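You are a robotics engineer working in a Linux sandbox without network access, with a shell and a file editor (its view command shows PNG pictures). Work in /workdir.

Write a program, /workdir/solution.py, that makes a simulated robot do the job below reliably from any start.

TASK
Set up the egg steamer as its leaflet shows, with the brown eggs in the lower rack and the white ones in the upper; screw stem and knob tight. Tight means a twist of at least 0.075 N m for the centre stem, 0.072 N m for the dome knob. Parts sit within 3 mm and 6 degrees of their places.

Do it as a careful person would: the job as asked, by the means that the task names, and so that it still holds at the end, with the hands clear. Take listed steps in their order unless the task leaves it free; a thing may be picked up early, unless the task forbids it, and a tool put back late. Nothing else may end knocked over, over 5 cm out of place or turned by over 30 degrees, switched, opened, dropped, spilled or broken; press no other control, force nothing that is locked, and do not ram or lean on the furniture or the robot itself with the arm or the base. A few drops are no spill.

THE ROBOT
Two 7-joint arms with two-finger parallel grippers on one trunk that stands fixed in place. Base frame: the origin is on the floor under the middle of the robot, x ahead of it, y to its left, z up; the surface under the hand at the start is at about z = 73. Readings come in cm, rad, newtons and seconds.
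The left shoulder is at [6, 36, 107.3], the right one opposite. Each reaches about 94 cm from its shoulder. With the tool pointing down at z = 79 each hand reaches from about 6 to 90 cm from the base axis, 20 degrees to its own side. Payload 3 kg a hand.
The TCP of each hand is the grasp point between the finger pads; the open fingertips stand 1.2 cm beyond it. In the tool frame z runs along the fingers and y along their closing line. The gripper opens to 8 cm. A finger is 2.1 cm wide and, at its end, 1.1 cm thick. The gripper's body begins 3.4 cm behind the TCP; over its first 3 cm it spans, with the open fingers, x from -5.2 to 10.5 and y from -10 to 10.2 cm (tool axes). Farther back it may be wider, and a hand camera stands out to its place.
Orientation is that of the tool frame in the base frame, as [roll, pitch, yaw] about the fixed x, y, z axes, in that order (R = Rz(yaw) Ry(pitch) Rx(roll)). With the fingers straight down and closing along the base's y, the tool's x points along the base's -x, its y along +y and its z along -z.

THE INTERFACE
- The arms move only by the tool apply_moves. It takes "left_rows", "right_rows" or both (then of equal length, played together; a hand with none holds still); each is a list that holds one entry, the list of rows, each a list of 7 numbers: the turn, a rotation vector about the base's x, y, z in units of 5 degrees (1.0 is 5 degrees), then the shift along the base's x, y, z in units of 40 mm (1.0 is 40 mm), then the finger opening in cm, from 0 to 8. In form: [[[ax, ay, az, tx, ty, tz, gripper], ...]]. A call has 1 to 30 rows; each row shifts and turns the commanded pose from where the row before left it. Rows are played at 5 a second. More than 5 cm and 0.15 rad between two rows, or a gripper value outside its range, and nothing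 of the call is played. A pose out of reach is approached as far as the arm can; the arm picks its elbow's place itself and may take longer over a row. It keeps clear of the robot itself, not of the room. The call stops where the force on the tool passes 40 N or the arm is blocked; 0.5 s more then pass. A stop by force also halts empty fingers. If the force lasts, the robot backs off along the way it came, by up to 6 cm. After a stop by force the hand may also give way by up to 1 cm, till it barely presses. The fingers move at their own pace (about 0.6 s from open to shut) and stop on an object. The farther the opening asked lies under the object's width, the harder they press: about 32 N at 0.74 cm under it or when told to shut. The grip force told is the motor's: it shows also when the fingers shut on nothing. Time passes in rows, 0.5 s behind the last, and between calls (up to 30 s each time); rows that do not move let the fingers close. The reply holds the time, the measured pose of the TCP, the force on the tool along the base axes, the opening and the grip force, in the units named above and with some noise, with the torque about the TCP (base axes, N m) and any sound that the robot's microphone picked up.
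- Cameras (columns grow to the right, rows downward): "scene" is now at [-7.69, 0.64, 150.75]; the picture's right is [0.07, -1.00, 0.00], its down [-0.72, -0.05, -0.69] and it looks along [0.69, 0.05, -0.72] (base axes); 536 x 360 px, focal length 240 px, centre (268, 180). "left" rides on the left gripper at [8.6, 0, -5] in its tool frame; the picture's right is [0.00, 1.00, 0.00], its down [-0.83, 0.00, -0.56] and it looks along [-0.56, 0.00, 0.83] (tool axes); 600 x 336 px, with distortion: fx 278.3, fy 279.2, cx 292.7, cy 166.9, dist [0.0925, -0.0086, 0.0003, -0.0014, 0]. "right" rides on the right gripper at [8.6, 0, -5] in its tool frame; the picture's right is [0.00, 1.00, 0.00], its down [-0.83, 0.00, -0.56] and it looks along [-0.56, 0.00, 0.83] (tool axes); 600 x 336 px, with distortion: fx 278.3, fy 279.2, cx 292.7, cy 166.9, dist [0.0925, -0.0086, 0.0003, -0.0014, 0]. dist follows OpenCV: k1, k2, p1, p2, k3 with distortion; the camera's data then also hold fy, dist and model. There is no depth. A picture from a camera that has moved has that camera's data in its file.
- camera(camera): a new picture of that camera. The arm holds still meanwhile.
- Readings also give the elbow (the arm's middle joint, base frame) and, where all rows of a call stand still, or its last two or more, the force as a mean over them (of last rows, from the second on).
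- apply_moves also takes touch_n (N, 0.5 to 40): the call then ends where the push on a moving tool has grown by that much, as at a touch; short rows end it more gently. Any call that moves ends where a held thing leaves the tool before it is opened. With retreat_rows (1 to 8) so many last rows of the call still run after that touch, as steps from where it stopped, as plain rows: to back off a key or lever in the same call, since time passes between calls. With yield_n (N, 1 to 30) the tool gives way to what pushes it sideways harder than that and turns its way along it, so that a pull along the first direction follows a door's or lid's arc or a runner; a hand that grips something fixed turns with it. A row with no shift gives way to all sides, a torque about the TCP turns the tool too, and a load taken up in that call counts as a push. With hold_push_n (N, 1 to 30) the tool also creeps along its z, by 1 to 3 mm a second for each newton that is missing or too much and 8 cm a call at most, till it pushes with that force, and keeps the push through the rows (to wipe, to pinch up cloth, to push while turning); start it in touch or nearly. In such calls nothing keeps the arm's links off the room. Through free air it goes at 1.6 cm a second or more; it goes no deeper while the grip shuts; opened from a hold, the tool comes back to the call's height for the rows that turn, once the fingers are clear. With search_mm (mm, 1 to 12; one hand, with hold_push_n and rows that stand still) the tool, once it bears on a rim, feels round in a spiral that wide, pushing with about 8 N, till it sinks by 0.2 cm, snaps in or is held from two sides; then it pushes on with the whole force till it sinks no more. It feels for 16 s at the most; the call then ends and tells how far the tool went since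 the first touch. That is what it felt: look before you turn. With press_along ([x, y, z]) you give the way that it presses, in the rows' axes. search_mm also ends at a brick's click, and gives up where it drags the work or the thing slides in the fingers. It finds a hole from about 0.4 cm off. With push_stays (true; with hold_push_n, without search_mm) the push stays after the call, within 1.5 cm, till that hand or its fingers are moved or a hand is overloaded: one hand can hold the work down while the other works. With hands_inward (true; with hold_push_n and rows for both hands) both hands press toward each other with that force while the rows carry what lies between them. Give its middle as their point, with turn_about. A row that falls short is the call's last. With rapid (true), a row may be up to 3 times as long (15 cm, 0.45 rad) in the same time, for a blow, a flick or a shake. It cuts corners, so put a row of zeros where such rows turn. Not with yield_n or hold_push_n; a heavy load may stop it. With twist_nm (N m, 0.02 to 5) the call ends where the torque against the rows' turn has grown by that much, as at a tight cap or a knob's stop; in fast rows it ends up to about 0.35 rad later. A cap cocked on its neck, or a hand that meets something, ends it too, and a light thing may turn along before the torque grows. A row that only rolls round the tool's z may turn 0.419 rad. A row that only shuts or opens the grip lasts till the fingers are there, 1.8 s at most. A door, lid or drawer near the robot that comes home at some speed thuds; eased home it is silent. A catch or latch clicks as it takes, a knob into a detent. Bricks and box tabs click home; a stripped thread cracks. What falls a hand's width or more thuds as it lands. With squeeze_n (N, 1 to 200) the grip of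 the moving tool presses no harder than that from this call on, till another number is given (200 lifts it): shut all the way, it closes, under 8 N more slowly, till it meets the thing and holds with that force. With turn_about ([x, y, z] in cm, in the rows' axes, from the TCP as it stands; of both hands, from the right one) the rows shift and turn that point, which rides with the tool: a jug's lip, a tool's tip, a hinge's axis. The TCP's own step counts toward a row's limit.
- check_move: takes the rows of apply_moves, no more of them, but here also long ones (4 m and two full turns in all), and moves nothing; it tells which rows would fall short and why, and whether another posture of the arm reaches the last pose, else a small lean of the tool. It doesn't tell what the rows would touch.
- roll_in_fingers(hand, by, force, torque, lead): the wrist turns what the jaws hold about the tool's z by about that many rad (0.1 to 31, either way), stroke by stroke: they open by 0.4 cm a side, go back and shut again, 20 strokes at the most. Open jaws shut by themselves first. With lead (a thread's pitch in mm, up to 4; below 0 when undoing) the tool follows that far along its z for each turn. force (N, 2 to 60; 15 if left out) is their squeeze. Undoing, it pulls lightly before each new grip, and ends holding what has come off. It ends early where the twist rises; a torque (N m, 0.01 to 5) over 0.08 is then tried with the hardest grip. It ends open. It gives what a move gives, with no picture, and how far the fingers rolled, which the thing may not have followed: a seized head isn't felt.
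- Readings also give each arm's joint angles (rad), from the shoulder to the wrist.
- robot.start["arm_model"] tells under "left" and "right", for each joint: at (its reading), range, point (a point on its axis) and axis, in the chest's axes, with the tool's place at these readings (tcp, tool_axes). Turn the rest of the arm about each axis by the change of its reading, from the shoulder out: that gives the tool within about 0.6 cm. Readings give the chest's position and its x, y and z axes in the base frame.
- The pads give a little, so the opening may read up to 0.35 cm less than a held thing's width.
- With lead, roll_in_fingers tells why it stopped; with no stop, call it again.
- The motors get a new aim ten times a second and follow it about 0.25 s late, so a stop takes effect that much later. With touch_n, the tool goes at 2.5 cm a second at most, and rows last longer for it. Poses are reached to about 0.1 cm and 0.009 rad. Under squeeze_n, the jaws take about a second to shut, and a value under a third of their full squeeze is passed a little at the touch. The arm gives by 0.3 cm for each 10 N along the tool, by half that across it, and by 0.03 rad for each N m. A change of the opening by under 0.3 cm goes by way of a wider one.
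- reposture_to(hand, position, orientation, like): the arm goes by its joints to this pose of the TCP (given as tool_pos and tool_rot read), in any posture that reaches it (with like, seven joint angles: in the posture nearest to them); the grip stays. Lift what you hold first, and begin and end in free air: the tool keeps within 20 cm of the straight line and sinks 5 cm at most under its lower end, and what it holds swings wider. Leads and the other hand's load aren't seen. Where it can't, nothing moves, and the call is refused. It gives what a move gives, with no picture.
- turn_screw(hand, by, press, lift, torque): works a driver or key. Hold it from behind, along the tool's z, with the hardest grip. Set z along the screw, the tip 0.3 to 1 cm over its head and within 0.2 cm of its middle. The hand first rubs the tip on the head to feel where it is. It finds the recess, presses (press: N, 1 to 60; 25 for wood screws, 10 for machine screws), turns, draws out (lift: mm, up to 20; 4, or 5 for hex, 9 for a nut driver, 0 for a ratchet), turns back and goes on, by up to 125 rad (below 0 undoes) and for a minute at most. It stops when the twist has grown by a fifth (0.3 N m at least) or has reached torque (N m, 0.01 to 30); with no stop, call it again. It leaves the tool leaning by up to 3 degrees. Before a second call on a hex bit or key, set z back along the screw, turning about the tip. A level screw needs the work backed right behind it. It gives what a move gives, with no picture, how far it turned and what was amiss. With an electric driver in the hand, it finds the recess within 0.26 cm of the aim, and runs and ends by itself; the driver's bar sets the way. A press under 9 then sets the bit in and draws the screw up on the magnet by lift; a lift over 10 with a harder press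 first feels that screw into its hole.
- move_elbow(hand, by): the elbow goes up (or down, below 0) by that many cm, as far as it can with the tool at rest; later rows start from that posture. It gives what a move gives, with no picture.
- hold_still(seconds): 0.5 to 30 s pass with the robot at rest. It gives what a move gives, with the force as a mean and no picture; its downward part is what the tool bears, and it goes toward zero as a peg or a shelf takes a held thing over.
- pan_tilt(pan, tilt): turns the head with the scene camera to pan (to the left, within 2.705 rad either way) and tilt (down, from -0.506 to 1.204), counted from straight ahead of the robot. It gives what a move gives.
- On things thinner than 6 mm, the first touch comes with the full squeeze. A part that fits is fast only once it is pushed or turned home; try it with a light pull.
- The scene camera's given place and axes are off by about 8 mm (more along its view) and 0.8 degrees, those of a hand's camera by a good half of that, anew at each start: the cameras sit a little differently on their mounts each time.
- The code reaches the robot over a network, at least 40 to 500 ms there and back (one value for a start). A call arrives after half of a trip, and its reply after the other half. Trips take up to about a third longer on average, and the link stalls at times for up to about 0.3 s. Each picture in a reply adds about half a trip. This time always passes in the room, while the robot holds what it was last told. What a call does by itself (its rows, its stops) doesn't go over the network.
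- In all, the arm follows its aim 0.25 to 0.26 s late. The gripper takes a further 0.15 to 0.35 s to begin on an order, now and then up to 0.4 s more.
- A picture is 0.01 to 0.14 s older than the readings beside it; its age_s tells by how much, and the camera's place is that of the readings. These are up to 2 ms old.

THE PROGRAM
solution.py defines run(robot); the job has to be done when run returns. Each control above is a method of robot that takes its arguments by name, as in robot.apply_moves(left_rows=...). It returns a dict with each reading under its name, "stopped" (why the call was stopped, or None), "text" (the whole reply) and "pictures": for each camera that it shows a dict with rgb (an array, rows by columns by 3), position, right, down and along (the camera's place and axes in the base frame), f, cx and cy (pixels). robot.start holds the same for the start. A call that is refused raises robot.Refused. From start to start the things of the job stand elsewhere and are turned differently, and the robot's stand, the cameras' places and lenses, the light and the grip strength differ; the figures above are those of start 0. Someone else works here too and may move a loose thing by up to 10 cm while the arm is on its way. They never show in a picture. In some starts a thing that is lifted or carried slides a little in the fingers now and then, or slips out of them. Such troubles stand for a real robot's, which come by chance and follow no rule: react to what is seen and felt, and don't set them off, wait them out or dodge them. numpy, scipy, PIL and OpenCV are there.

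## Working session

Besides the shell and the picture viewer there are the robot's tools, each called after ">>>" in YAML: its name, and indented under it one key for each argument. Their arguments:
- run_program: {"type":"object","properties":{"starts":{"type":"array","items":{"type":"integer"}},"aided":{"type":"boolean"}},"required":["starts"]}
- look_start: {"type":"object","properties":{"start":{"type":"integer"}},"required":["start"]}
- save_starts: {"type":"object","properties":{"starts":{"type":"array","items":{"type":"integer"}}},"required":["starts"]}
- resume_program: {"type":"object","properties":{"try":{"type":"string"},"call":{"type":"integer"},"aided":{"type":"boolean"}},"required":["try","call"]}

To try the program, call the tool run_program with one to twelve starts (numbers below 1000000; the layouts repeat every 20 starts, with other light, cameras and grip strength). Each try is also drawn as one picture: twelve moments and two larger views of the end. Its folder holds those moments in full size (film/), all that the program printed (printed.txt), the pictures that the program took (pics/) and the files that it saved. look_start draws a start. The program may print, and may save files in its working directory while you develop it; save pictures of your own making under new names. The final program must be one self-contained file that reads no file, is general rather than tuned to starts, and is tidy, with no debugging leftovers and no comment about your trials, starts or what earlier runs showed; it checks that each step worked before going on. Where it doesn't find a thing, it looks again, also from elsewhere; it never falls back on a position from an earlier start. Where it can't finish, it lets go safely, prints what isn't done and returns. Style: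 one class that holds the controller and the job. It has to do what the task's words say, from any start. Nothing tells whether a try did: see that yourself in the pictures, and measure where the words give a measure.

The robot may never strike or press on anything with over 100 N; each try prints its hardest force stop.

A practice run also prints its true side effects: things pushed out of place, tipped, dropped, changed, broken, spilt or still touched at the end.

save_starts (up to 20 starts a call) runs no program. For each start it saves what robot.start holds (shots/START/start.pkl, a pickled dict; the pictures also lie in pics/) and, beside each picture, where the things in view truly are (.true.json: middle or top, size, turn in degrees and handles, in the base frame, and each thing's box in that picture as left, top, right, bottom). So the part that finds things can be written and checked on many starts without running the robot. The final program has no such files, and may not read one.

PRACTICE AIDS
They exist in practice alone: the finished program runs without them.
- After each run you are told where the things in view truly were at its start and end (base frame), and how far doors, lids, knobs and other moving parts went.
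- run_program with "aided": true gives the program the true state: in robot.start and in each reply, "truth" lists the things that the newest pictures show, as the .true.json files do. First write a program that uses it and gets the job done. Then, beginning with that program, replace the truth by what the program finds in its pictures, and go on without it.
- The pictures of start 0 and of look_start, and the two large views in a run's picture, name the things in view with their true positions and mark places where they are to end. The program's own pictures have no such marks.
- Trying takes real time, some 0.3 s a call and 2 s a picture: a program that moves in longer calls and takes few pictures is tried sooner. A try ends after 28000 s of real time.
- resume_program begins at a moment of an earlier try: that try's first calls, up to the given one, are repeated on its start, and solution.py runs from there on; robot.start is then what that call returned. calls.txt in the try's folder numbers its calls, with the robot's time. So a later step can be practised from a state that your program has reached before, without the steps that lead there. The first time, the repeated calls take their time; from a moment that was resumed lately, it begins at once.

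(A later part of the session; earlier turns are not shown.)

```bash
cd /workdir; sed -n 1,330p src/d_job.py
```

```text
    # ------------------------------------------------------------------ finding

    def all_of(self, kind):
        return [part for part in self.parts if part.kind == kind]

    def steamer(self):
        """The base with all that has been put on it."""
        return [self.base] + [part for part in apart_from(self.parts, self.base) if part.placed]

    def on_axis(self, height):
        return self.base.pos + height * UP

    def hand_for(self, place):
        return 'left' if place[1] > self.base.pos[1] - 2 else 'right'

    def sweeps(self):
        """More and more views of the table, six with each hand's camera at a time."""
        views = []
        for reach, side, distance in ((64, 20, 34), (60, 24, 40), (70, 16, 38)):
            fresh = []
            for yaw, lean, farther in ((0, -10, 4), (-25, -10, 0), (-55, -15, -2), (-20, -34, -1), (55, -15, -2),
                                       (25, 5, 0)):
                self.play({hand: self.rows_along(hand, [self.viewpoint(
                    hand, np.array([reach, side * sign, self.floor + 1]), distance + farther, yaw, lean)], 4.5, 0.14)
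                    for hand, sign in SIDE.items()}, still=2)
                fresh += [self.look(hand) for hand in SIDE]
            views += sorted(fresh, key=lambda view: view.camera)
            yield views

    def survey(self):
        """Look over the table, calibrate the hands' cameras on the large parts and find every part."""
        for views in self.sweeps():
            left, right = self.calibrate(views[-12:-6]), self.calibrate(views[-6:])
            if not (left and right):
                continue
            self.floor, self.parts = np.median([mark.pos[2] for mark in left + right]), []
            for mark in sorted(left + right, key=lambda mark: -mark.share * mark.sighted):
                if all(level_distance(mark.pos, part.pos) > 8 for part in self.parts):
                    mark.pos[2] = self.floor
                    self.parts.append(mark)
            places = np.array([part.pos[:2] for part in self.parts])
            if self.take_stock(views, (places.min(axis=0) + places.max(axis=0)) / 2, np.ptp(places, axis=0) / 2 + 7):
                self.fit(views, [([part], spread(part, 0.3, 0.005)) for part in self.parts if part.kind in STOCK],
                         self.parts, reaches=(3, 2, 2), calibrate=True)
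                self.base = self.all_of('base')[0]
                self.base.placed = True
                return
        raise RuntimeError('not all parts are to be seen')

    def take_stock(self, views, centre, half):
        """Search for the parts that the list lacks, first round centre. True if all are there then."""
        for kind, (count, _, rise) in STOCK.items():
            for area, floor in (((centre, half), self.floor), (WORK_AREA, self.floor), (WORK_AREA, TABLE_HEIGHT)):
                missing = count - len(self.all_of(kind))
                for part in self.identify(views, kind, missing, *area, floor + rise) if missing > 0 else []:
                    part.pos[2] = floor + rise
                    self.parts.append(part)
        self.parts = [part for part in self.parts if part.kind in STOCK]
        self.parts += [new_part(STANDS[part.kind], part.pos - STOCK[part.kind][2] * UP)
                       for part in self.parts if part.kind in STANDS and not part.seat]
        return all(len(self.all_of(kind)) == count for kind, (count, _, _) in STOCK.items())

    def is_missing(self, views, part):
        """Whether the views show the place of a part, but not the part."""
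        trial = Record(**vars(part))
        self.fit(views, [([trial], spread(part, 0.3, 0.1))], apart_from(self.parts, part), reaches=(7, 4, 2.5))
        self.note('there', part, trial)
        return trial.sighted > 20 and not (trial.share > 0.4 and np.linalg.norm(trial.pos - part.pos) < 0.4
                                           and self.colour_fits(views, trial))

    def find_steamer(self, views):
        """Measure where the steamer stands; if it has been moved, search for it."""
        parts = self.steamer()
        turning = 6 * any(part.kind == 'rack' for part in parts)
        loose = (0.5, 0.5, 0.01, 0.01, 0.01, turning)
        if self.fit(views, [(parts, loose)], self.parts, reaches=(8, 5, 3, 2))[0] > 0.5:
            return
        trials = []
        for match in self.search(views, 'base', [], 4, self.base.pos[:2], (14, 14), self.base.pos[2], least=0.1):
            for yaw in range(-45, 45, 15) if turning else [0]:
                moved = [Record(**{**vars(part), 'rot': about_z(yaw) @ part.rot,
                                   'pos': match.pos + about_z(yaw) @ (part.pos - self.base.pos)}) for part in parts]
                trials.append((self.fit(views, [(moved, loose)], reaches=(5, 3, 2))[0], moved))
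        share, moved = max(trials, key=lambda trial: trial[0], default=(0, None))
        if share < 0.5:
            raise RuntimeError('the steamer is not to be seen')
        for part, found in zip(parts, moved):
            part.pos, part.rot = found.pos, found.rot

    def find_all_again(self, views, spot):
        """Bring the list of parts up to date; the views are of the spot where something was amiss."""
        self.parts = [part for part in self.parts
                      if part.placed or part.kind not in STOCK or not self.is_missing(views, part)]
        known = list(self.parts)
        if not self.take_stock(views, spot[:2], (14, 14)):
            for hand in SIDE:
                self.park(hand)
            views = next((more for more in self.sweeps() if self.take_stock(more, spot[:2], (14, 14))), None)
        if not views:
            raise RuntimeError('not all parts are to be seen')
        for part in apart_from(self.parts, *known):
            if part.kind in STOCK:
                self.fit(views, [([part], spread(part, 0.3, 0.2, 15 if part.kind in EGG_TONES else 0.5))], self.parts)
                self.note('found', part.pos, part)

    def orient_base(self):
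        """Read which way the base faces; the racks are lined up with it."""
        self.park('right')
        views = []
        for yaw in (-10, -70, 50):
            views.append(self.look_at('left', self.on_axis(4), 30, yaw, 15))
            self.find_steamer(views)
            facing = self.read_base_yaw(views)
            self.note('yaw', facing, 0)
            if facing is not None:
                self.base.rot = about_z(facing)
                return

    # ------------------------------------------------------------------ handling

    def grip_pose(self, part, yaw, side=0):
        style = GRIPS[part.kind]
        axes = tool_axes(yaw, style.lean)
        if part.kind in EGG_TONES:
            return backed_off((part.pos + EGG_HALF * part.rot[:, 2] + (style.height - EGG_HALF) * UP, axes), style.back)
        axes = righting(part.rot[:, 2]).T @ axes
        place = part.pos + style.height * part.rot[:, 2] + (part.kind == 'riser') * side * RISER_RADIUS * axes[:, 1]
        return backed_off((place, axes), style.back)

    def choose_grip(self, hand, part, yaw):
        """The grip near that yaw which leaves the hand the most room: its merit and its pose."""
        points, style = self.obstacles(part), GRIPS[part.kind]
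        choices = []
        for change in range(-60, 61, 5):
            pose = self.grip_pose(part, yaw + change, SIDE[hand])
            room = min(self.clearance(backed_off(pose, distance), style.opening, points) for distance in (0, 2, 5))
            choices.append((min(room, 0.3 if part.seat and self.is_on_steamer(part) else 1.5) - abs(change) / 400, pose))
        return max(choices, key=lambda choice: choice[0])

    def is_on_steamer(self, part):
        return level_distance(part.pos, self.base.pos) < STOCK['base'][1]

    def reach_for(self, hand, part, yaw):
        """Put the open fingers round a part, after a last look at it from close by."""
        other = self.pose(OTHER[hand])[0]
        if level_distance(other, part.pos) < 30 or level_distance(other, self.base.pos) < 17:
            self.park(OTHER[hand])
        if self.is_twisted(hand):
            self.park(hand)
        self.spot = part.pos.copy()
        pose = self.choose_grip(hand, part, yaw)[1]
        self.openings[hand] = GRIPS[part.kind].opening
        self.travel(hand, backed_off(pose, 6), still=2)
        if self.is_missing([self.look(hand)], part):
            if self.is_missing(self.look_round(hand, part.pos), part):
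                raise RuntimeError(f'the {part.kind} is not where it was')
            self.openings[hand] = GRIPS[part.kind].opening
            self.travel(hand, backed_off(pose, 6))
        if self.move(hand, pose, step=0.5, still=1, touch_n=4):
            raise RuntimeError(f'the hand met something on its way to the {part.kind}')
        self.trim(hand, pose)
        return pose

    def shut_on(self, hand, part, squeeze):
        self.set_fingers(hand, 0, squeeze_n=squeeze)
        if abs(self.width(hand) - GRIPS[part.kind].width) > 0.4 + 0.1 * GRIPS[part.kind].width:
            raise RuntimeError(f'the fingers did not shut on the {part.kind}')

    def fetch(self, hand, part, yaw):
        """Pick a part up, unless it is in the hand already."""
        if self.grip:
            return
        aimed = self.reach_for(hand, part, yaw)
        self.doubted = part
        self.shut_on(hand, part, GRIPS[part.kind].squeeze)
        self.note('took', 0, part.kind)
        place, axes = self.pose(hand)
        self.grip = Record(hand=hand, part=part, width=self.width(hand), source=(place, axes),
                           pos=(part.pos - place) @ axes, rot=axes.T @ part.rot)
        self.grip.pos[1] -= (aimed[0] - place) @ axes[:, 1]
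        part.tries += 1
        self.lift()

    def lift(self):
        """Raise the held part out of what it stands in, or off the stem."""
        part = self.grip.part
        rise = GRIPS[part.kind].lift
        if part.kind != 'stem' and level_distance(part.pos, self.base.pos) < 2:
            rise = STEM_TOP + 1.5 - self.load_height()
        if self.shift(self.grip.hand, rise * UP, step=0.5, touch_n=8):
            raise RuntimeError(f'the {part.kind} is stuck')

    def carry_pose(self, foot, yaw, tilt=0.0):
        """The pose that stands the held part at foot, with the hand heading yaw and both tipped back by tilt."""
        axes = self.pose(self.grip.hand)[1]
        axes = righting(axes @ self.grip.rot[:, 2]) @ axes
        axes = about_z(yaw) @ turn([0, -np.radians(tilt), 0]) @ about_z(-yaw_of(axes)) @ axes
        return foot - axes @ self.grip.pos, axes

    def watch(self, hand, height):
        """Stand an empty hand where its camera sees the steamer's axis at that height from the side."""
        self.openings[hand] = 8.0
        self.travel(hand, self.viewpoint(hand, self.on_axis(height), 34, -65 * SIDE[hand], 25))

    def measure_load(self, cameras, sway=0.0, sink=0.3):
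        """Measure how the held part sits in the fingers, where it may have slid, and where the steamer is."""
        grip, part = self.grip, self.grip.part
        views = [self.look(camera) for camera in cameras]
        before = Record(**vars(part))
        trials = []
        for slide in (0, 2 * sink, 4 * sink):
            trial = Record(**{**vars(part), 'pos': part.pos - slide * UP})
            self.fit(views, [([trial], spread(part, 0.3, sink, sway))], apart_from(self.parts, part), (12, 8, 5, 3))
            trials.append(trial)
            if trial.share > 0.75:
                break
        best = max(trials, key=lambda trial: trial.share)
        part.pos, part.rot = best.pos, best.rot
        shares = self.fit(views, [([part], spread(part, 0.2, min(sink, 0.2), sway / 2)), (self.steamer(), STEADY)],
                          self.parts, reaches=(7, 4, 3, 2, 2))
        self.note('load', before, (part, shares))
        if shares[0] < 0.35:
            raise RuntimeError(f'the {part.kind} is not seen in the hand')
        place, axes = self.pose(grip.hand)
        grip.pos, grip.rot = (part.pos - place) @ axes, axes.T @ part.rot
        if shares[1] < 0.4:
            raise RuntimeError('the steamer is not where it was')

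    def aim(self, cameras, pose, sway=0.0, sink=0.3):
        """Bring the held part to where pose() wants it, correcting by what the cameras see."""
        hand = self.grip.hand
        for _ in range(3):
            self.measure_load(cameras, sway, sink)
            place, axes = self.pose(hand)
            wanted = pose()
            self.trim(hand, wanted, 0.07)
            if level_distance(wanted[0], place) < 0.3 and np.linalg.norm(turn_of(wanted[1] @ axes.T)) < 0.04:
                return

    def load_height(self):
        return self.grip.part.pos[2] - self.base.pos[2]

    def lower(self, height, step, force=3.0):
        """Lower the held part's foot to that height over the base's foot. True if it touched on the way."""
        touched = self.shift(self.grip.hand, (height - self.load_height()) * UP, step=step, still=1, touch_n=force)
        self.note('lower', height, touched)
        return touched

    def press(self):
        """Push the held part down gently, and give way to whatever guides it sideways."""
        self.play({self.grip.hand: []}, still=10, hold_push_n=4, press_along=[0, 0, -1], yield_n=1)
        self.note('press', 0, 0)

    def thread_on(self, above, past):
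        """Lower the held part from one height to another; where it stands on an edge, try a little beside."""
        hand = self.grip.hand
        place, axes = self.pose(hand)
        hops = [radius * heading(angle) for radius, count in ((0.0, 1), (0.17, 6), (0.34, 10))
                for angle in np.arange(count) * 360 / count]
        for hop in hops:
            if hop.any():
                self.shift(hand, (above - self.load_height()) * UP, step=0.4)
                self.trim(hand, (np.append((place + hop)[:2], self.pose(hand)[0][2]), axes), 0.04)
            if self.lower(past - 0.2, 0.12):
                self.press()
            if self.load_height() < past:
                return
        raise RuntimeError(f'the {self.grip.part.kind} does not go on')

    def set_down(self, height, slack):
        """Set the held part down where it should come to rest at that height."""
        if self.load_height() > height + 1.5:
            self.lower(height + 0.6, 0.4, 6)
        self.lower(height - slack, 0.12)
        for _ in range(3):
            self.press()
            if abs(self.load_height() - height) < slack:
                self.shift(self.grip.hand, 0.1 * UP)
                return
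        raise RuntimeError(f'the {self.grip.part.kind} comes to rest {self.load_height() - height:+.1f} cm off')

    def let_go(self, hand, opening):
        self.grip = None
        self.set_fingers(hand, opening)
        self.shift(hand, 1.0 * UP, step=0.5)
        self.move(hand, backed_off(self.pose(hand), 5), step=1.5, still=2)

    # ------------------------------------------------------------------ checking

    def assign(self, kind, support, offset, merit=lambda part: -part.pos[0]):
        """The part for a seat on a support: the one that was chosen for it before, else the best that is free."""
        parts = self.all_of(kind)
        chosen = [part for part in parts if part.seat and part.seat[0] is support and np.allclose(part.seat[1], offset)]
        part = chosen[0] if chosen else max((part for part in parts if not part.seat), key=merit)
        part.seat = support, offset
        return part

    def inspect(self, views, part, play=0.0):
        """Measure a part at its seat; it counts as placed if it sits well, at most play higher. True if it is there."""
        part.pos, part.rot = seat_of(part) + play / 2 * UP, about_z(yaw_of(part.rot))
        rest = apart_from(self.steamer(), part), STEADY
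        self.fit(views, [([part], spread(part, 0.3, 0.3)), rest], self.parts, reaches=(9, 6, 4, 2.5))
        sway, tilt = TILTS[part.kind]
        self.fit(views, [([part], spread(part, 0.2, 0.2, sway)), rest], self.parts, reaches=(3, 2.5, 2, 2))
        error = part.pos + EGG_HALF * (part.rot[:, 2] - UP) - seat_of(part)
        error[2] -= np.clip(error[2], 0, play)
        skew = wrap(yaw_of(part.rot) - yaw_of(self.base.rot), 90) if part.kind == 'rack' else 0
        excess = max(np.linalg.norm(error) / 0.3, tilt_of(part.rot) / tilt, abs(skew) / 5)
        seen = part.share > 0.45 and self.colour_fits(views, part)
        part.placed = seen and excess < 0.75 + 0.25 * max(part.tries, 1)
        self.note('inspect', error, part)
        return seen

    def check(self, views, part):
        self.doubted, self.spot = part, seat_of(part)
        if not (self.inspect(views, part) and part.placed):
            raise RuntimeError(f'the {part.kind} does not sit well')
        self.doubted = None

    def release(self, cameras):
        """Let go of a part that has been set down, and check it."""
        hand, part = self.grip.hand, self.grip.part
        self.let_go(hand, GRIPS[part.kind].opening)
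        self.check([self.look(camera) for camera in cameras], part)

    # ------------------------------------------------------------------ screwing

    def wrist_room(self, hand, sense):
        """How many degrees the wrist can still roll; sense 1 tightens and -1 undoes."""
```

```bash
cd /workdir; sed -n '331,$p' src/d_job.py; cat src/z_run.py
```

```text
        (low, high), angle = self.wrist_ranges[hand], self.readings[f'{hand}_joint angles'][6]
        return max(np.degrees(angle - low if sense * SIDE[hand] > 0 else high - angle) - 12, 0)

    def roll(self, hand, degrees, rate=23.5, **guards):
        """Turn the tool about its own z (above 0 tightens), rate degrees a row. True if a guard ended it."""
        count = max(int(np.ceil(abs(degrees) / rate)), 1)
        row = [*(self.pose(hand)[1][:, 2] * degrees / count / 5), 0, 0, 0]
        return self.play({hand: [row] * count}, **guards)

    def twist(self, hand):
        """The torque (N m) against tightening, as the mean of several readings."""
        return np.mean([self.call('hold_still', seconds=0.5)[f'{hand}_moment'][2] for _ in range(4)])

    def wind_back(self, hand, part, squeeze):
        """Let go of a threaded part, turn the wrist back by whole sixths of a turn and take hold again."""
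        self.set_fingers(hand, GRIPS[part.kind].width + 1.0)
        self.roll(hand, -60 * (self.wrist_room(hand, -1) // 60))
        self.trim(hand, self.grip_pose(part, yaw_of(self.pose(hand)[1])))
        self.shut_on(hand, part, squeeze)

    def start_thread(self):
        """Turn the held part onto its thread, and make sure by a light pull that the thread has taken."""
        hand, part, thread = self.grip.hand, self.grip.part, THREADS[self.grip.part.kind]
        self.roll(hand, -self.wrist_room(hand, -1))
        self.press()
        self.set_fingers(hand, 0, squeeze_n=thread.light)
        self.roll(hand, self.wrist_room(hand, 1), 15, twist_nm=0.06, hold_push_n=max(thread.push, 3))
        self.note('first', 0, 0)
        height = self.load_height()
        self.set_fingers(hand, 0, squeeze_n=GRIPS[part.kind].squeeze)
        self.shift(hand, 0.6 * UP, step=0.06, touch_n=5)
        self.note('pull', height, 0)
        if self.load_height() > height + 0.3:
            self.roll(hand, yaw_of(self.pose(hand)[1]) + 30 * SIDE[hand])
            raise RuntimeError(f'the thread of the {part.kind} has not taken')
        self.grip = None
        part.pos, part.rot, part.placed = seat_of(part) + thread.length * UP, np.eye(3), True

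    def tighten(self, hand, part):
        """Turn on slowly with a firm grip. True once the twist is high, or at least safely over the one asked for."""
        thread = THREADS[part.kind]
        for wanted in (thread.twist, thread.twist, LEAST_TWIST):
            self.wind_back(hand, part, thread.firm)
            twist = self.twist(hand)
            self.note('twist', twist, 0)
            stopped = self.roll(hand, thread.sweep, 1.5, twist_nm=max(wanted - twist, 0.03), hold_push_n=thread.push)
            self.note('home', wanted, stopped)
            if stopped:
                return True
            self.set_fingers(hand, GRIPS[part.kind].width + 1.0)
            self.roll(hand, -thread.sweep)
        return False

    def screw_home(self, hand, part):
        """Run a part down with a light grip that slips before harm is done, then tighten and check it."""
        thread = THREADS[part.kind]
        for _ in range(16):
            self.wind_back(hand, part, thread.light)
            sweep = self.wrist_room(hand, 1)
            stopped = self.roll(hand, sweep, 20, twist_nm=0.05, hold_push_n=thread.push)
            self.note('stroke', sweep, stopped)
            part.pos[2] = max(part.pos[2] - PITCH * sweep / 360, seat_of(part)[2])
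            if stopped and self.tighten(hand, part):
                break
        else:
            raise RuntimeError(f'the {part.kind} does not get tight')
        self.let_go(hand, GRIPS[part.kind].opening)
        self.roll(hand, yaw_of(self.pose(hand)[1]) + 30 * SIDE[hand], still=2)
        self.watch(OTHER[hand], part.seat[1][2] + GRIPS[part.kind].height / 2)
        self.check([self.look(camera) for camera in SIDE], part)

    # ------------------------------------------------------------------ the leaflet's steps

    def handling(self, part):
        """The hand for a part, the heading that suits that hand, and the cameras."""
        hand = self.grip.hand if self.grip else self.hand_for(part.pos)
        return hand, -30 * SIDE[hand], (hand, OTHER[hand])

    def fit_stem(self):
        stem = self.assign('stem', self.base, STEM_SEAT * UP)
        hand, yaw, cameras = self.handling(stem)
        if stem.placed:
            self.reach_for(hand, stem, yaw)
        else:
            self.fetch(hand, stem, yaw)
            self.travel(hand, self.carry_pose(self.on_axis(12), yaw))
            self.watch(OTHER[hand], 11)
            self.measure_load(cameras, sway=2)
            self.move(hand, self.carry_pose(self.on_axis(STUD_TOP + 1.2), yaw), step=1.5, still=2)
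            # Against the base's floor the stem's foot can't be made out, so its height is not measured again.
            self.aim(cameras, lambda: self.carry_pose(self.on_axis(STUD_TOP + 0.7), yaw), sway=1, sink=0.005)
            self.thread_on(STUD_TOP + 0.5, STUD_TOP - 0.3)
            self.set_down(STEM_SEAT + THREADS['stem'].length, 0.6)
            self.start_thread()
        self.screw_home(hand, stem)

    def fit_rack(self, height):
        rack = self.assign('rack', self.base, height * UP)
        if rack.placed:
            return
        hand, yaw, cameras = self.handling(rack)
        usual = 1.5 * yaw

        def above(foot):
            turned = yaw_of(rack.rot) - yaw_of(self.pose(hand)[1])
            return self.carry_pose(self.on_axis(foot), usual + wrap(yaw_of(self.base.rot) - turned - usual, 90))

        self.fetch(hand, rack, usual - wrap(yaw_of(self.base.rot) - yaw_of(rack.rot), 90) / 2)
        self.travel(hand, above(STEM_TOP + 2))
        self.watch(OTHER[hand], 18)
        self.aim(cameras, lambda: above(STEM_TOP + 0.7), sway=3)
        self.thread_on(STEM_TOP + 0.4, STEM_TOP - 0.8)
        if self.load_height() > STEM_SHOULDER + 0.2:
            self.lower(STEM_SHOULDER + 0.2, 0.4, 6)
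        self.thread_on(STEM_SHOULDER + 0.2, STEM_SHOULDER - 1.2)
        self.set_down(height, 0.4)
        self.release(cameras)

    def fit_egg(self, egg, hand, yaw):
        def above(rise):
            return self.carry_pose(seat_of(egg) + rise * UP, yaw)

        self.park(OTHER[hand])
        self.fetch(hand, egg, yaw if self.is_on_steamer(egg) else -45 * SIDE[hand])
        sway = tilt_of(egg.rot) / 2 if egg.tries > 1 or tilt_of(egg.rot) > 3 else 0.0
        self.travel(hand, backed_off(above(2.5), 4), still=0)
        if self.move(hand, above(2.5), above(1.8), step=0.5, still=2, touch_n=5):
            raise RuntimeError('the egg met something on its way')
        self.aim([hand], lambda: above(1.0), sway)
        self.set_down(seat_of(egg)[2] - self.base.pos[2], 0.4)
        self.let_go(hand, GRIPS[egg.kind].opening)
        egg.pos, egg.placed, self.doubted = seat_of(egg), True, None

    def fill_rack(self, kind):
        rack = max((part for part in self.all_of('rack') if part.placed), key=lambda part: part.pos[2])
        nests = sorted((np.append(nest, -EGG_SINK) for nest in NESTS), key=lambda nest: (rack.rot @ nest)[1])
        for hand, pair in (('left', nests[2:]), ('right', nests[:2])):
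            for nest in sorted(pair, key=lambda nest: -(rack.rot @ nest)[0]):
                egg = self.assign(kind, rack, nest, lambda part: self.choose_grip(hand, part, -45 * SIDE[hand])[0])
                out = rack.rot @ nest
                if not egg.placed:
                    self.fit_egg(egg, hand, SIDE[hand] * max(np.degrees(np.arctan2(abs(out[1]), out[0])) - 180, -115))
        views = self.look_round('right', rack.pos)
        for egg in self.all_of(kind):
            self.check(views, egg)

    def fit_riser(self):
        """Held by its rim, the ring is set down rear edge first, so that the hand stays clear of the stem."""
        riser = self.assign('riser', self.base, LEDGE * UP)
        if riser.placed:
            return
        hand, usual, cameras = self.handling(riser)

        def tipped(rise, tilt):
            offset = RISER_RADIUS * np.array([np.cos(np.radians(tilt)) - 1, 0, np.sin(np.radians(tilt))])
            return self.carry_pose(self.on_axis(LEDGE + rise) + offset, 0, tilt)

        self.fetch(hand, riser, usual)
        self.travel(hand, self.carry_pose(self.on_axis(STEM_TOP + 4), 0))
        self.watch(OTHER[hand], 18)
        self.measure_load(cameras, sway=8)
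        stem = surface('stem') + self.all_of('stem')[0].pos
        tilt = next((tilt for tilt in range(6, 18) if self.clearance(tipped(0, tilt), 1, stem) > 0.3), 18)
        self.note('tilt', tilt, 0)
        self.move(hand, tipped(STEM_TOP - LEDGE, tilt), tipped(8, tilt), step=1.5, swing=0.05, still=2)
        self.aim(cameras, lambda: tipped(7, tilt), sway=3)
        self.move(hand, tipped(1.5, tilt), step=0.4, still=2, touch_n=3)
        self.aim(cameras, lambda: tipped(1.0, tilt), sway=2)
        self.lower(self.load_height() - 1.3, 0.1)
        self.release(cameras)

    def fit_dome(self):
        dome = self.assign('dome', self.base, UPPER_SEAT * UP)
        if dome.placed:
            return
        hand, yaw, cameras = self.handling(dome)
        entry = STEM_TOP - DOME_ROOF
        self.fetch(hand, dome, yaw)
        self.travel(hand, self.carry_pose(self.on_axis(STEM_TOP + 2.5), yaw))
        self.watch(OTHER[hand], 20)
        self.measure_load(cameras)
        self.move(hand, self.carry_pose(self.on_axis(entry + 3), yaw), step=1.5, still=2)
        self.aim(cameras, lambda: self.carry_pose(self.on_axis(entry + 0.7), yaw))
        self.thread_on(entry + 0.5, entry - 0.6)
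        self.set_down(UPPER_SEAT, 0.4)
        self.release(cameras)

    def fit_knob(self):
        knob = self.assign('knob', self.base, KNOB_SEAT * UP)
        hand, yaw, cameras = self.handling(knob)
        if knob.placed:
            self.reach_for(hand, knob, yaw)
        else:
            self.fetch(hand, knob, yaw)
            self.travel(hand, self.carry_pose(self.on_axis(STEM_TOP + 2.5), yaw))
            self.move(hand, self.carry_pose(self.on_axis(STEM_TOP + 1.3), yaw), step=1.0)
            self.watch(OTHER[hand], 20)
            self.aim(cameras, lambda: self.carry_pose(self.on_axis(STEM_TOP + 0.5), yaw))
            self.set_down(KNOB_SEAT + THREADS['knob'].length, 0.6)
            self.start_thread()
        self.screw_home(hand, knob)

    # ------------------------------------------------------------------ the job

    def get_clear(self):
        """Take the hands, and what they hold, away from the parts."""
        for hand in SIDE:
            if self.grip and self.grip.hand == hand:
                self.lift()
            elif self.openings[hand] == 0 or self.clearance(self.pose(hand), self.width(hand), self.obstacles()) < 3:
                self.let_go(hand, self.openings[hand] or min(self.width(hand) + 1.5, 8))

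    def recover(self):
        """After a setback, get clear and look again at whatever may have moved."""
        self.get_clear()
        if not self.base:
            return
        if self.grip:
            self.watch(OTHER[self.grip.hand], 10)
            self.find_steamer([self.look(OTHER[self.grip.hand])])
            return
        part = self.doubted
        spot = self.spot if part is None else np.append(part.pos[:2], self.floor)
        at_seat = part is not None and level_distance(part.pos, seat_of(part)) < 1.5
        if part is not None and not at_seat:
            self.parts, self.doubted = apart_from(self.parts, part), None
        views = self.look_round(self.hand_for(spot), seat_of(part) if at_seat else spot)
        if level_distance(spot, self.base.pos) < 20:
            self.find_steamer(views)
        if at_seat and not self.inspect(views, part, THREADS[part.kind].length if part.kind in THREADS else 0.0):
            self.parts = apart_from(self.parts, part)
        self.doubted = None
        self.find_all_again(views, spot)

    def put_back(self):
        """Set the held part down where it was taken from."""
        hand, kind, (place, axes) = self.grip.hand, self.grip.part.kind, self.grip.source
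        self.park(OTHER[hand])
        self.travel(hand, (place + (GRIPS[kind].lift + 1) * UP, axes))
        self.move(hand, (place, axes), step=0.2, touch_n=4)
        self.let_go(hand, GRIPS[kind].opening)

    def wind_up(self):
        """End with the hands empty and clear of everything."""
        for _ in range(3):
            try:
                self.get_clear()
                if self.grip:
                    self.put_back()
                for hand in SIDE:
                    self.park(hand)
                return
            except (RuntimeError, self.robot.Refused) as setback:
                print(f'While clearing away: {setback}')

    def attempt(self, name, step):
        """Do a step, with a recovery and a new try after each setback. True once it has worked."""
        for tries in range(MOST_TRIES):
            try:
                if tries:
                    self.recover()
                step()
                return True
            except (RuntimeError, ValueError, self.robot.Refused) as setback:
                print(f'Setback at "{name}": {setback}')
                self.note('setback', 0, 0)
        return False

    def steps(self):
        return [('find the parts', self.survey),
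                ('screw the stem tight', self.fit_stem),
                ('see which way the base faces', self.orient_base),
                ('put the lower rack in', lambda: self.fit_rack(LEDGE)),
                ('put the brown eggs in', lambda: self.fill_rack('brown')),
                ('put the riser ring on', self.fit_riser),
                ('put the upper rack in', lambda: self.fit_rack(UPPER_SEAT)),
                ('put the white eggs in', lambda: self.fill_rack('white')),
                ('put the dome on', self.fit_dome),
                ('screw the knob tight', self.fit_knob)]

    def run(self):
        steps = self.steps()
        while steps and self.attempt(*steps[0]):
            steps.pop(0)
        self.wind_up()
        print('Not done: ' + '; '.join(name for name, _ in steps) if steps else 'The steamer is set up.')

    def note(self, *_):
        pass


def run(robot):
    SteamerJob(robot).run()
```

```bash
cd /workdir; echo == 34; grep -n -B8 -A22 "Setback" runs/035_start34/printed.txt | cut -c1-260; echo == 36; grep -n -B6 -A16 "Setback" runs/035_start36/printed.txt | cut -c1-260
```

```text
== 34
112-[400 v60 t748] lower 9.875 True h 10.31 p [65.94, 1.37, 88.03] yaw 44 F [-0.1, -0.7, 0.3] Mz -0.02 w 4.1 10.5
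113-[401 v60 t751] press 0.0 0 h 10.26 p [65.95, 1.38, 87.98] yaw 44 F [-1.4, -0.7, 3.5] Mz 0.0 w 4.1 10.4
114-[411 v63 t763] inspect white True [-0.1, -0.05, 0.06] tilt 0.9 yaw -66 sh 0.85/127 err[-0.0, 0.0, 0.1] T(tilt 1 yaw -63 foot 84.5) | base [69.2, 4.53, 74.24] err[0.1, 0.0, 0.1] T(tilt 0 yaw -1 foot 74.2)
115-[411 v63 t763] inspect white True [-0.02, -0.12, 0.1] tilt 1.2 yaw -6 sh 0.89/199 err[0.0, 0.1, 0.2] T(tilt 1 yaw -4 foot 84.5) | base [69.2, 4.53, 74.26] err[0.1, 0.0, 0.1] T(tilt 0 yaw -1 foot 74.2)
116-[411 v63 t763] inspect white True [0.06, -0.02, 0.1] tilt 1.1 yaw -6 sh 0.95/201 err[0.1, 0.0, 0.1] T(tilt 2 yaw -6 foot 84.5) | base [69.19, 4.53, 74.26] err[0.1, 0.0, 0.1] T(tilt 0 yaw -1 foot 74.2)
117-[411 v63 t763] inspect white True [-0.03, 0.04, 0.07] tilt 1.3 yaw 75 sh 0.89/154 err[0.0, 0.1, 0.1] T(tilt 0 yaw 74 foot 84.5) | base [69.19, 4.53, 74.26] err[0.1, 0.0, 0.1] T(tilt 0 yaw -1 foot 74.2)
118-=== white done at call 411 t 763.3 cpu 145 q [0.5, -0.1, -0.7, 2.3, -0.0, 0.9, -0.2] [1.1, 0.8, -0.6, 1.1, 0.3, 1.3, 1.4]
119-[414 v64 t784] there dome d [0.02, 0.07, -0.01] tilt 0.0 yaw 0 sh 1.00/52 err[0.0, -0.1, 0.0] T(tilt 0 yaw 0 foot 74.2)
120:Setback at "put the dome on": the hand met something on its way to the dome
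121-=== setback415 done at call 415 t 788.3 cpu 146 q [0.4, 0.3, -0.4, 2.4, 0.3, 0.4, -0.7] [0.9, -0.1, -1.1, 2.3, -0.1, 0.9, -0.1]
122-[424 v67 t800] there dome d [-0.04, 0.07, 0.03] tilt 0.0 yaw 0 sh 1.00/129 err[0.0, -0.1, 0.0] T(tilt 0 yaw 0 foot 74.2)
123-[424 v67 t800] there knob d [-0.06, 0.12, 0.05] tilt 0.0 yaw -0 sh 1.00/83 err[0.0, -0.0, -0.0] T(tilt 0 yaw 0 foot 74.2)
124-[426 v68 t804] there dome d [0.03, 0.05, -0.0] tilt 0.0 yaw 0 sh 1.00/52 err[0.0, -0.1, 0.0] T(tilt 0 yaw 0 foot 74.2)
125-[431 v68 t812] took 0.0 dome  p [55.39, 35.98, 82.73] yaw -30 F [0.9, 0.5, -0.2] Mz 0.02 w 2.76 25.9
126-[436 v70 t820] load dome d [0.02, 0.0, -0.01] tilt 0.1 yaw 0 sh 0.83/65 err[0.1, -0.0, -0.1] T(tilt 0 yaw 0 foot 97.5) | base [69.24, 4.42, 74.27] 0.61
127-[439 v72 t824] load dome d [-0.04, -0.01, -0.03] tilt 0.1 yaw 0 sh 0.89/53 err[0.1, -0.0, -0.0] T(tilt 0 yaw 0 foot 90.9) | base [69.22, 4.43, 74.27] 0.66
128-[443 v72 t834] lower 12.8 False h 12.85 p [69.17, 4.51, 95.7] yaw -30 F [-0.4, -0.2, -1.1] Mz 0.01 w 2.76 26.2
129-[444 v72 t837] lower 11.0 True h 11.28 p [69.14, 4.38, 94.13] yaw -30 F [0.9, 0.2, -0.1] Mz -0.02 w 2.76 26.0
130-[445 v72 t840] press 0.0 0 h 11.27 p [69.15, 4.38, 94.12] yaw -30 F [0.0, 0.3, 2.1] Mz 0.01 w 2.76 26.2
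131-[451 v74 t845] inspect dome True [-0.1, -0.03, -0.04] tilt 0.0 yaw 0 sh 0.96/75 err[0.1, -0.0, 0.1] T(tilt 0 yaw 0 foot 85.6) | base [69.24, 4.43, 74.27] err[0.1, -0.1, 0.1] T(tilt 0 yaw -1 foot 74.2)
132-=== dome done at call 451 t 845.1 cpu 153 q [0.4, 0.5, 0.0, 1.5, -0.0, 1.1, -0.1] [1.3, -0.0, -1.0, 2.1, 0.4, 0.8, -1.0]
133-[453 v75 t852] there knob d [0.07, -0.02, -0.02] tilt 0.0 yaw 0 sh 0.57/65 err[0.0, -0.0, -0.0] T(tilt 0 yaw 0 foot 74.2)
134-[456 v75 t858] took 0.0 knob  p [59.05, 19.49, 75.71] yaw -30 F [-0.3, -0.5, -0.9] Mz 0.02 w 3.11 17.4
135-[462 v77 t865] load knob d [0.08, -0.04, 0.01] tilt 0.2 yaw -0 sh 1.00/59 err[0.1, -0.0, 0.0] T(tilt 0 yaw 0 foot 96.3) | base [69.24, 4.43, 74.28] 0.64
136-[466 v77 t872] lower 19.7 True h 20.49 p [69.23, 4.5, 96.27] yaw -30 F [-0.1, -0.4, -0.2] Mz -0.01 w 3.11 18.2
137-[467 v77 t875] press 0.0 0 h 20.24 p [69.15, 4.48, 96.02] yaw -30 F [-1.4, 0.6, 2.8] Mz -0.02 w 3.11 17.3
138-[470 v77 t880] press 0.0 0 h 20.24 p [69.14, 4.56, 96.02] yaw 79 F [-0.2, 0.3, 3.9] Mz -0.04 w 3.1 17.4
139-[472 v77 t886] first 0.0 0 h 20.16 p [69.05, 4.54, 95.94] yaw -219 F [-0.8, -0.8, 2.3] Mz 0.0 w 3.14 6.2
140-[474 v77 t889] pull 20.158 0 h 20.16 p [69.05, 4.55, 95.94] yaw -219 F [0.1, -0.4, -1.3] Mz -0.02 w 3.12 19.8
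141-[481 v77 t902] stroke 244.384 False  p [69.17, 4.5, 96.16] yaw -223 F [-3.7, 4.4, 1.2] Mz -0.01 w 3.2 5.4
142-[488 v77 t915] stroke 241.29 False  p [69.27, 4.57, 96.07] yaw -223 F [-3.0, 4.3, 0.9] Mz 0.01 w 3.03 7.1
== 36
60-[229 v36 t428] inspect brown True [0.07, 0.02, 0.14] tilt 0.5 yaw -25 sh 0.98/199 err[0.1, -0.1, 0.2] T(tilt 0 yaw -26 foot 78.1) | base [69.45, 4.6, 74.27] err[0.0, 0.0, 0.1] T(tilt 0 yaw 1 foot 74.2)
61-[229 v36 t428] inspect brown True [0.04, 0.1, 0.13] tilt 1.9 yaw 36 sh 0.95/133 err[0.1, -0.0, 0.2] T(tilt 0 yaw 36 foot 78.1) | base [69.44, 4.6, 74.27] err[0.0, 0.0, 0.1] T(tilt 0 yaw 1 foot 74.2)
62-=== brown done at call 229 t 427.8 cpu 90 q [0.4, -0.0, -0.6, 2.3, -0.0, 0.9, -0.2] [1.1, 0.8, -0.6, 1.2, 0.3, 1.2, 1.4]
63-[232 v37 t443] there riser d [0.15, 0.04, -0.01] tilt 0.0 yaw 0 sh 0.56/200 err[-0.0, -0.0, 0.2] T(tilt 0 yaw 0 foot 74.2)
64-[235 v37 t448] took 0.0 riser  p [76.12, 42.17, 79.93] yaw -30 F [1.3, -0.4, 0.6] Mz 0.11 w 0.81 20.7
65-[240 v39 t458] load riser d [-0.61, 0.08, -0.99] tilt 6.6 yaw 31 sh 0.28/262 err[-0.5, -1.0, 0.3] T(tilt 10 yaw 28 foot 95.9) | base [69.46, 4.57, 74.27] 0.87
66:Setback at "put the riser ring on": the riser is not seen in the hand
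67-=== setback240 done at call 240 t 457.9 cpu 92 q [0.9, 0.3, -0.6, 2.0, -0.0, 0.5, 0.4] [1.1, 0.0, -0.8, 2.1, 0.5, 0.8, -1.1]
68-[247 v42 t466] load riser d [0.03, 1.27, -1.18] tilt 10.7 yaw 31 sh 0.65/248 err[-0.0, -0.1, 0.1] T(tilt 11 yaw 26 foot 95.7) | base [69.45, 4.58, 74.27] 0.86
69-[247 v42 t466] tilt 13.0 0 h 23.50 p [69.4, 11.62, 104.56] yaw 0 F [0.7, 0.5, -0.5] Mz -0.03 w 0.7 21.1
70-[250 v44 t471] load riser d [0.5, 0.37, 0.16] tilt 16.2 yaw 29 sh 0.71/242 err[0.1, 0.2, 0.1] T(tilt 15 yaw 24 foot 86.4) | base [69.45, 4.59, 74.28] 0.78
71-[255 v46 t476] load riser d [-0.02, 0.0, 0.01] tilt 12.8 yaw 28 sh 0.74/240 err[0.1, 0.2, 0.0] T(tilt 12 yaw 24 foot 85.8) | base [69.46, 4.59, 74.28] 0.73
72-[261 v48 t485] load riser d [0.03, -0.03, -0.04] tilt 13.2 yaw 28 sh 0.80/212 err[0.1, 0.2, 0.0] T(tilt 13 yaw 24 foot 80.1) | base [69.47, 4.6, 74.28] 0.73
73-[265 v48 t492] lower 6.311 True h 6.71 p [68.27, 11.47, 86.34] yaw -3 F [1.4, -0.1, 0.3] Mz 0.07 w 0.69 21.1
74-[270 v50 t496] inspect riser True [-0.05, 0.04, -0.0] tilt 0.2 yaw 28 sh 0.70/409 err[-0.0, 0.0, 0.1] T(tilt 0 yaw 29 foot 79.2) | base [69.45, 4.58, 74.28] err[0.0, -0.0, 0.1] T(tilt 0 yaw 1 foot 74.2)
75-=== riser done at call 270 t 495.9 cpu 101 q [0.5, 0.4, -0.1, 2.3, 0.2, -0.1, 0.2] [1.2, 0.0, -0.8, 2.1, 0.5, 0.8, -1.1]
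76-[274 v51 t506] there rack d [0.01, -0.03, -0.09] tilt 0.0 yaw 0 sh 0.68/624 err[0.0, 0.0, 0.1] T(tilt 0 yaw 0 foot 74.2)
77-[279 v51 t514] took 0.0 rack  p [72.09, -28.63, 80.32] yaw 45 F [0.3, 0.9, 1.4] Mz 0.0 w 2.27 21.3
78-[284 v53 t523] load rack d [-0.02, -0.09, -0.11] tilt 0.2 yaw -0 sh 0.67/1166 err[-0.0, -0.0, -0.0] T(tilt 0 yaw 0 foot 96.8) | base [69.4, 4.47, 74.28] 0.82
79-[288 v53 t532] lower 19.7 False h 19.71 p [69.11, 4.2, 100.11] yaw 45 F [-0.3, -0.4, -0.2] Mz 0.01 w 2.27 20.9
80-[289 v53 t533] lower 18.3 False h 18.28 p [69.13, 4.18, 98.68] yaw 45 F [0.1, 0.4, -0.9] Mz -0.01 w 2.27 21.0
81-[290 v53 t537] lower 16.7 False h 16.77 p [69.07, 4.19, 97.17] yaw 45 F [0.9, 0.6, -0.9] Mz 0.02 w 2.27 20.5
82-[291 v53 t540] lower 12.0 False h 11.90 p [69.07, 4.19, 92.3] yaw 45 F [0.3, -0.6, -0.1] Mz 0.02 w 2.27 20.9
```

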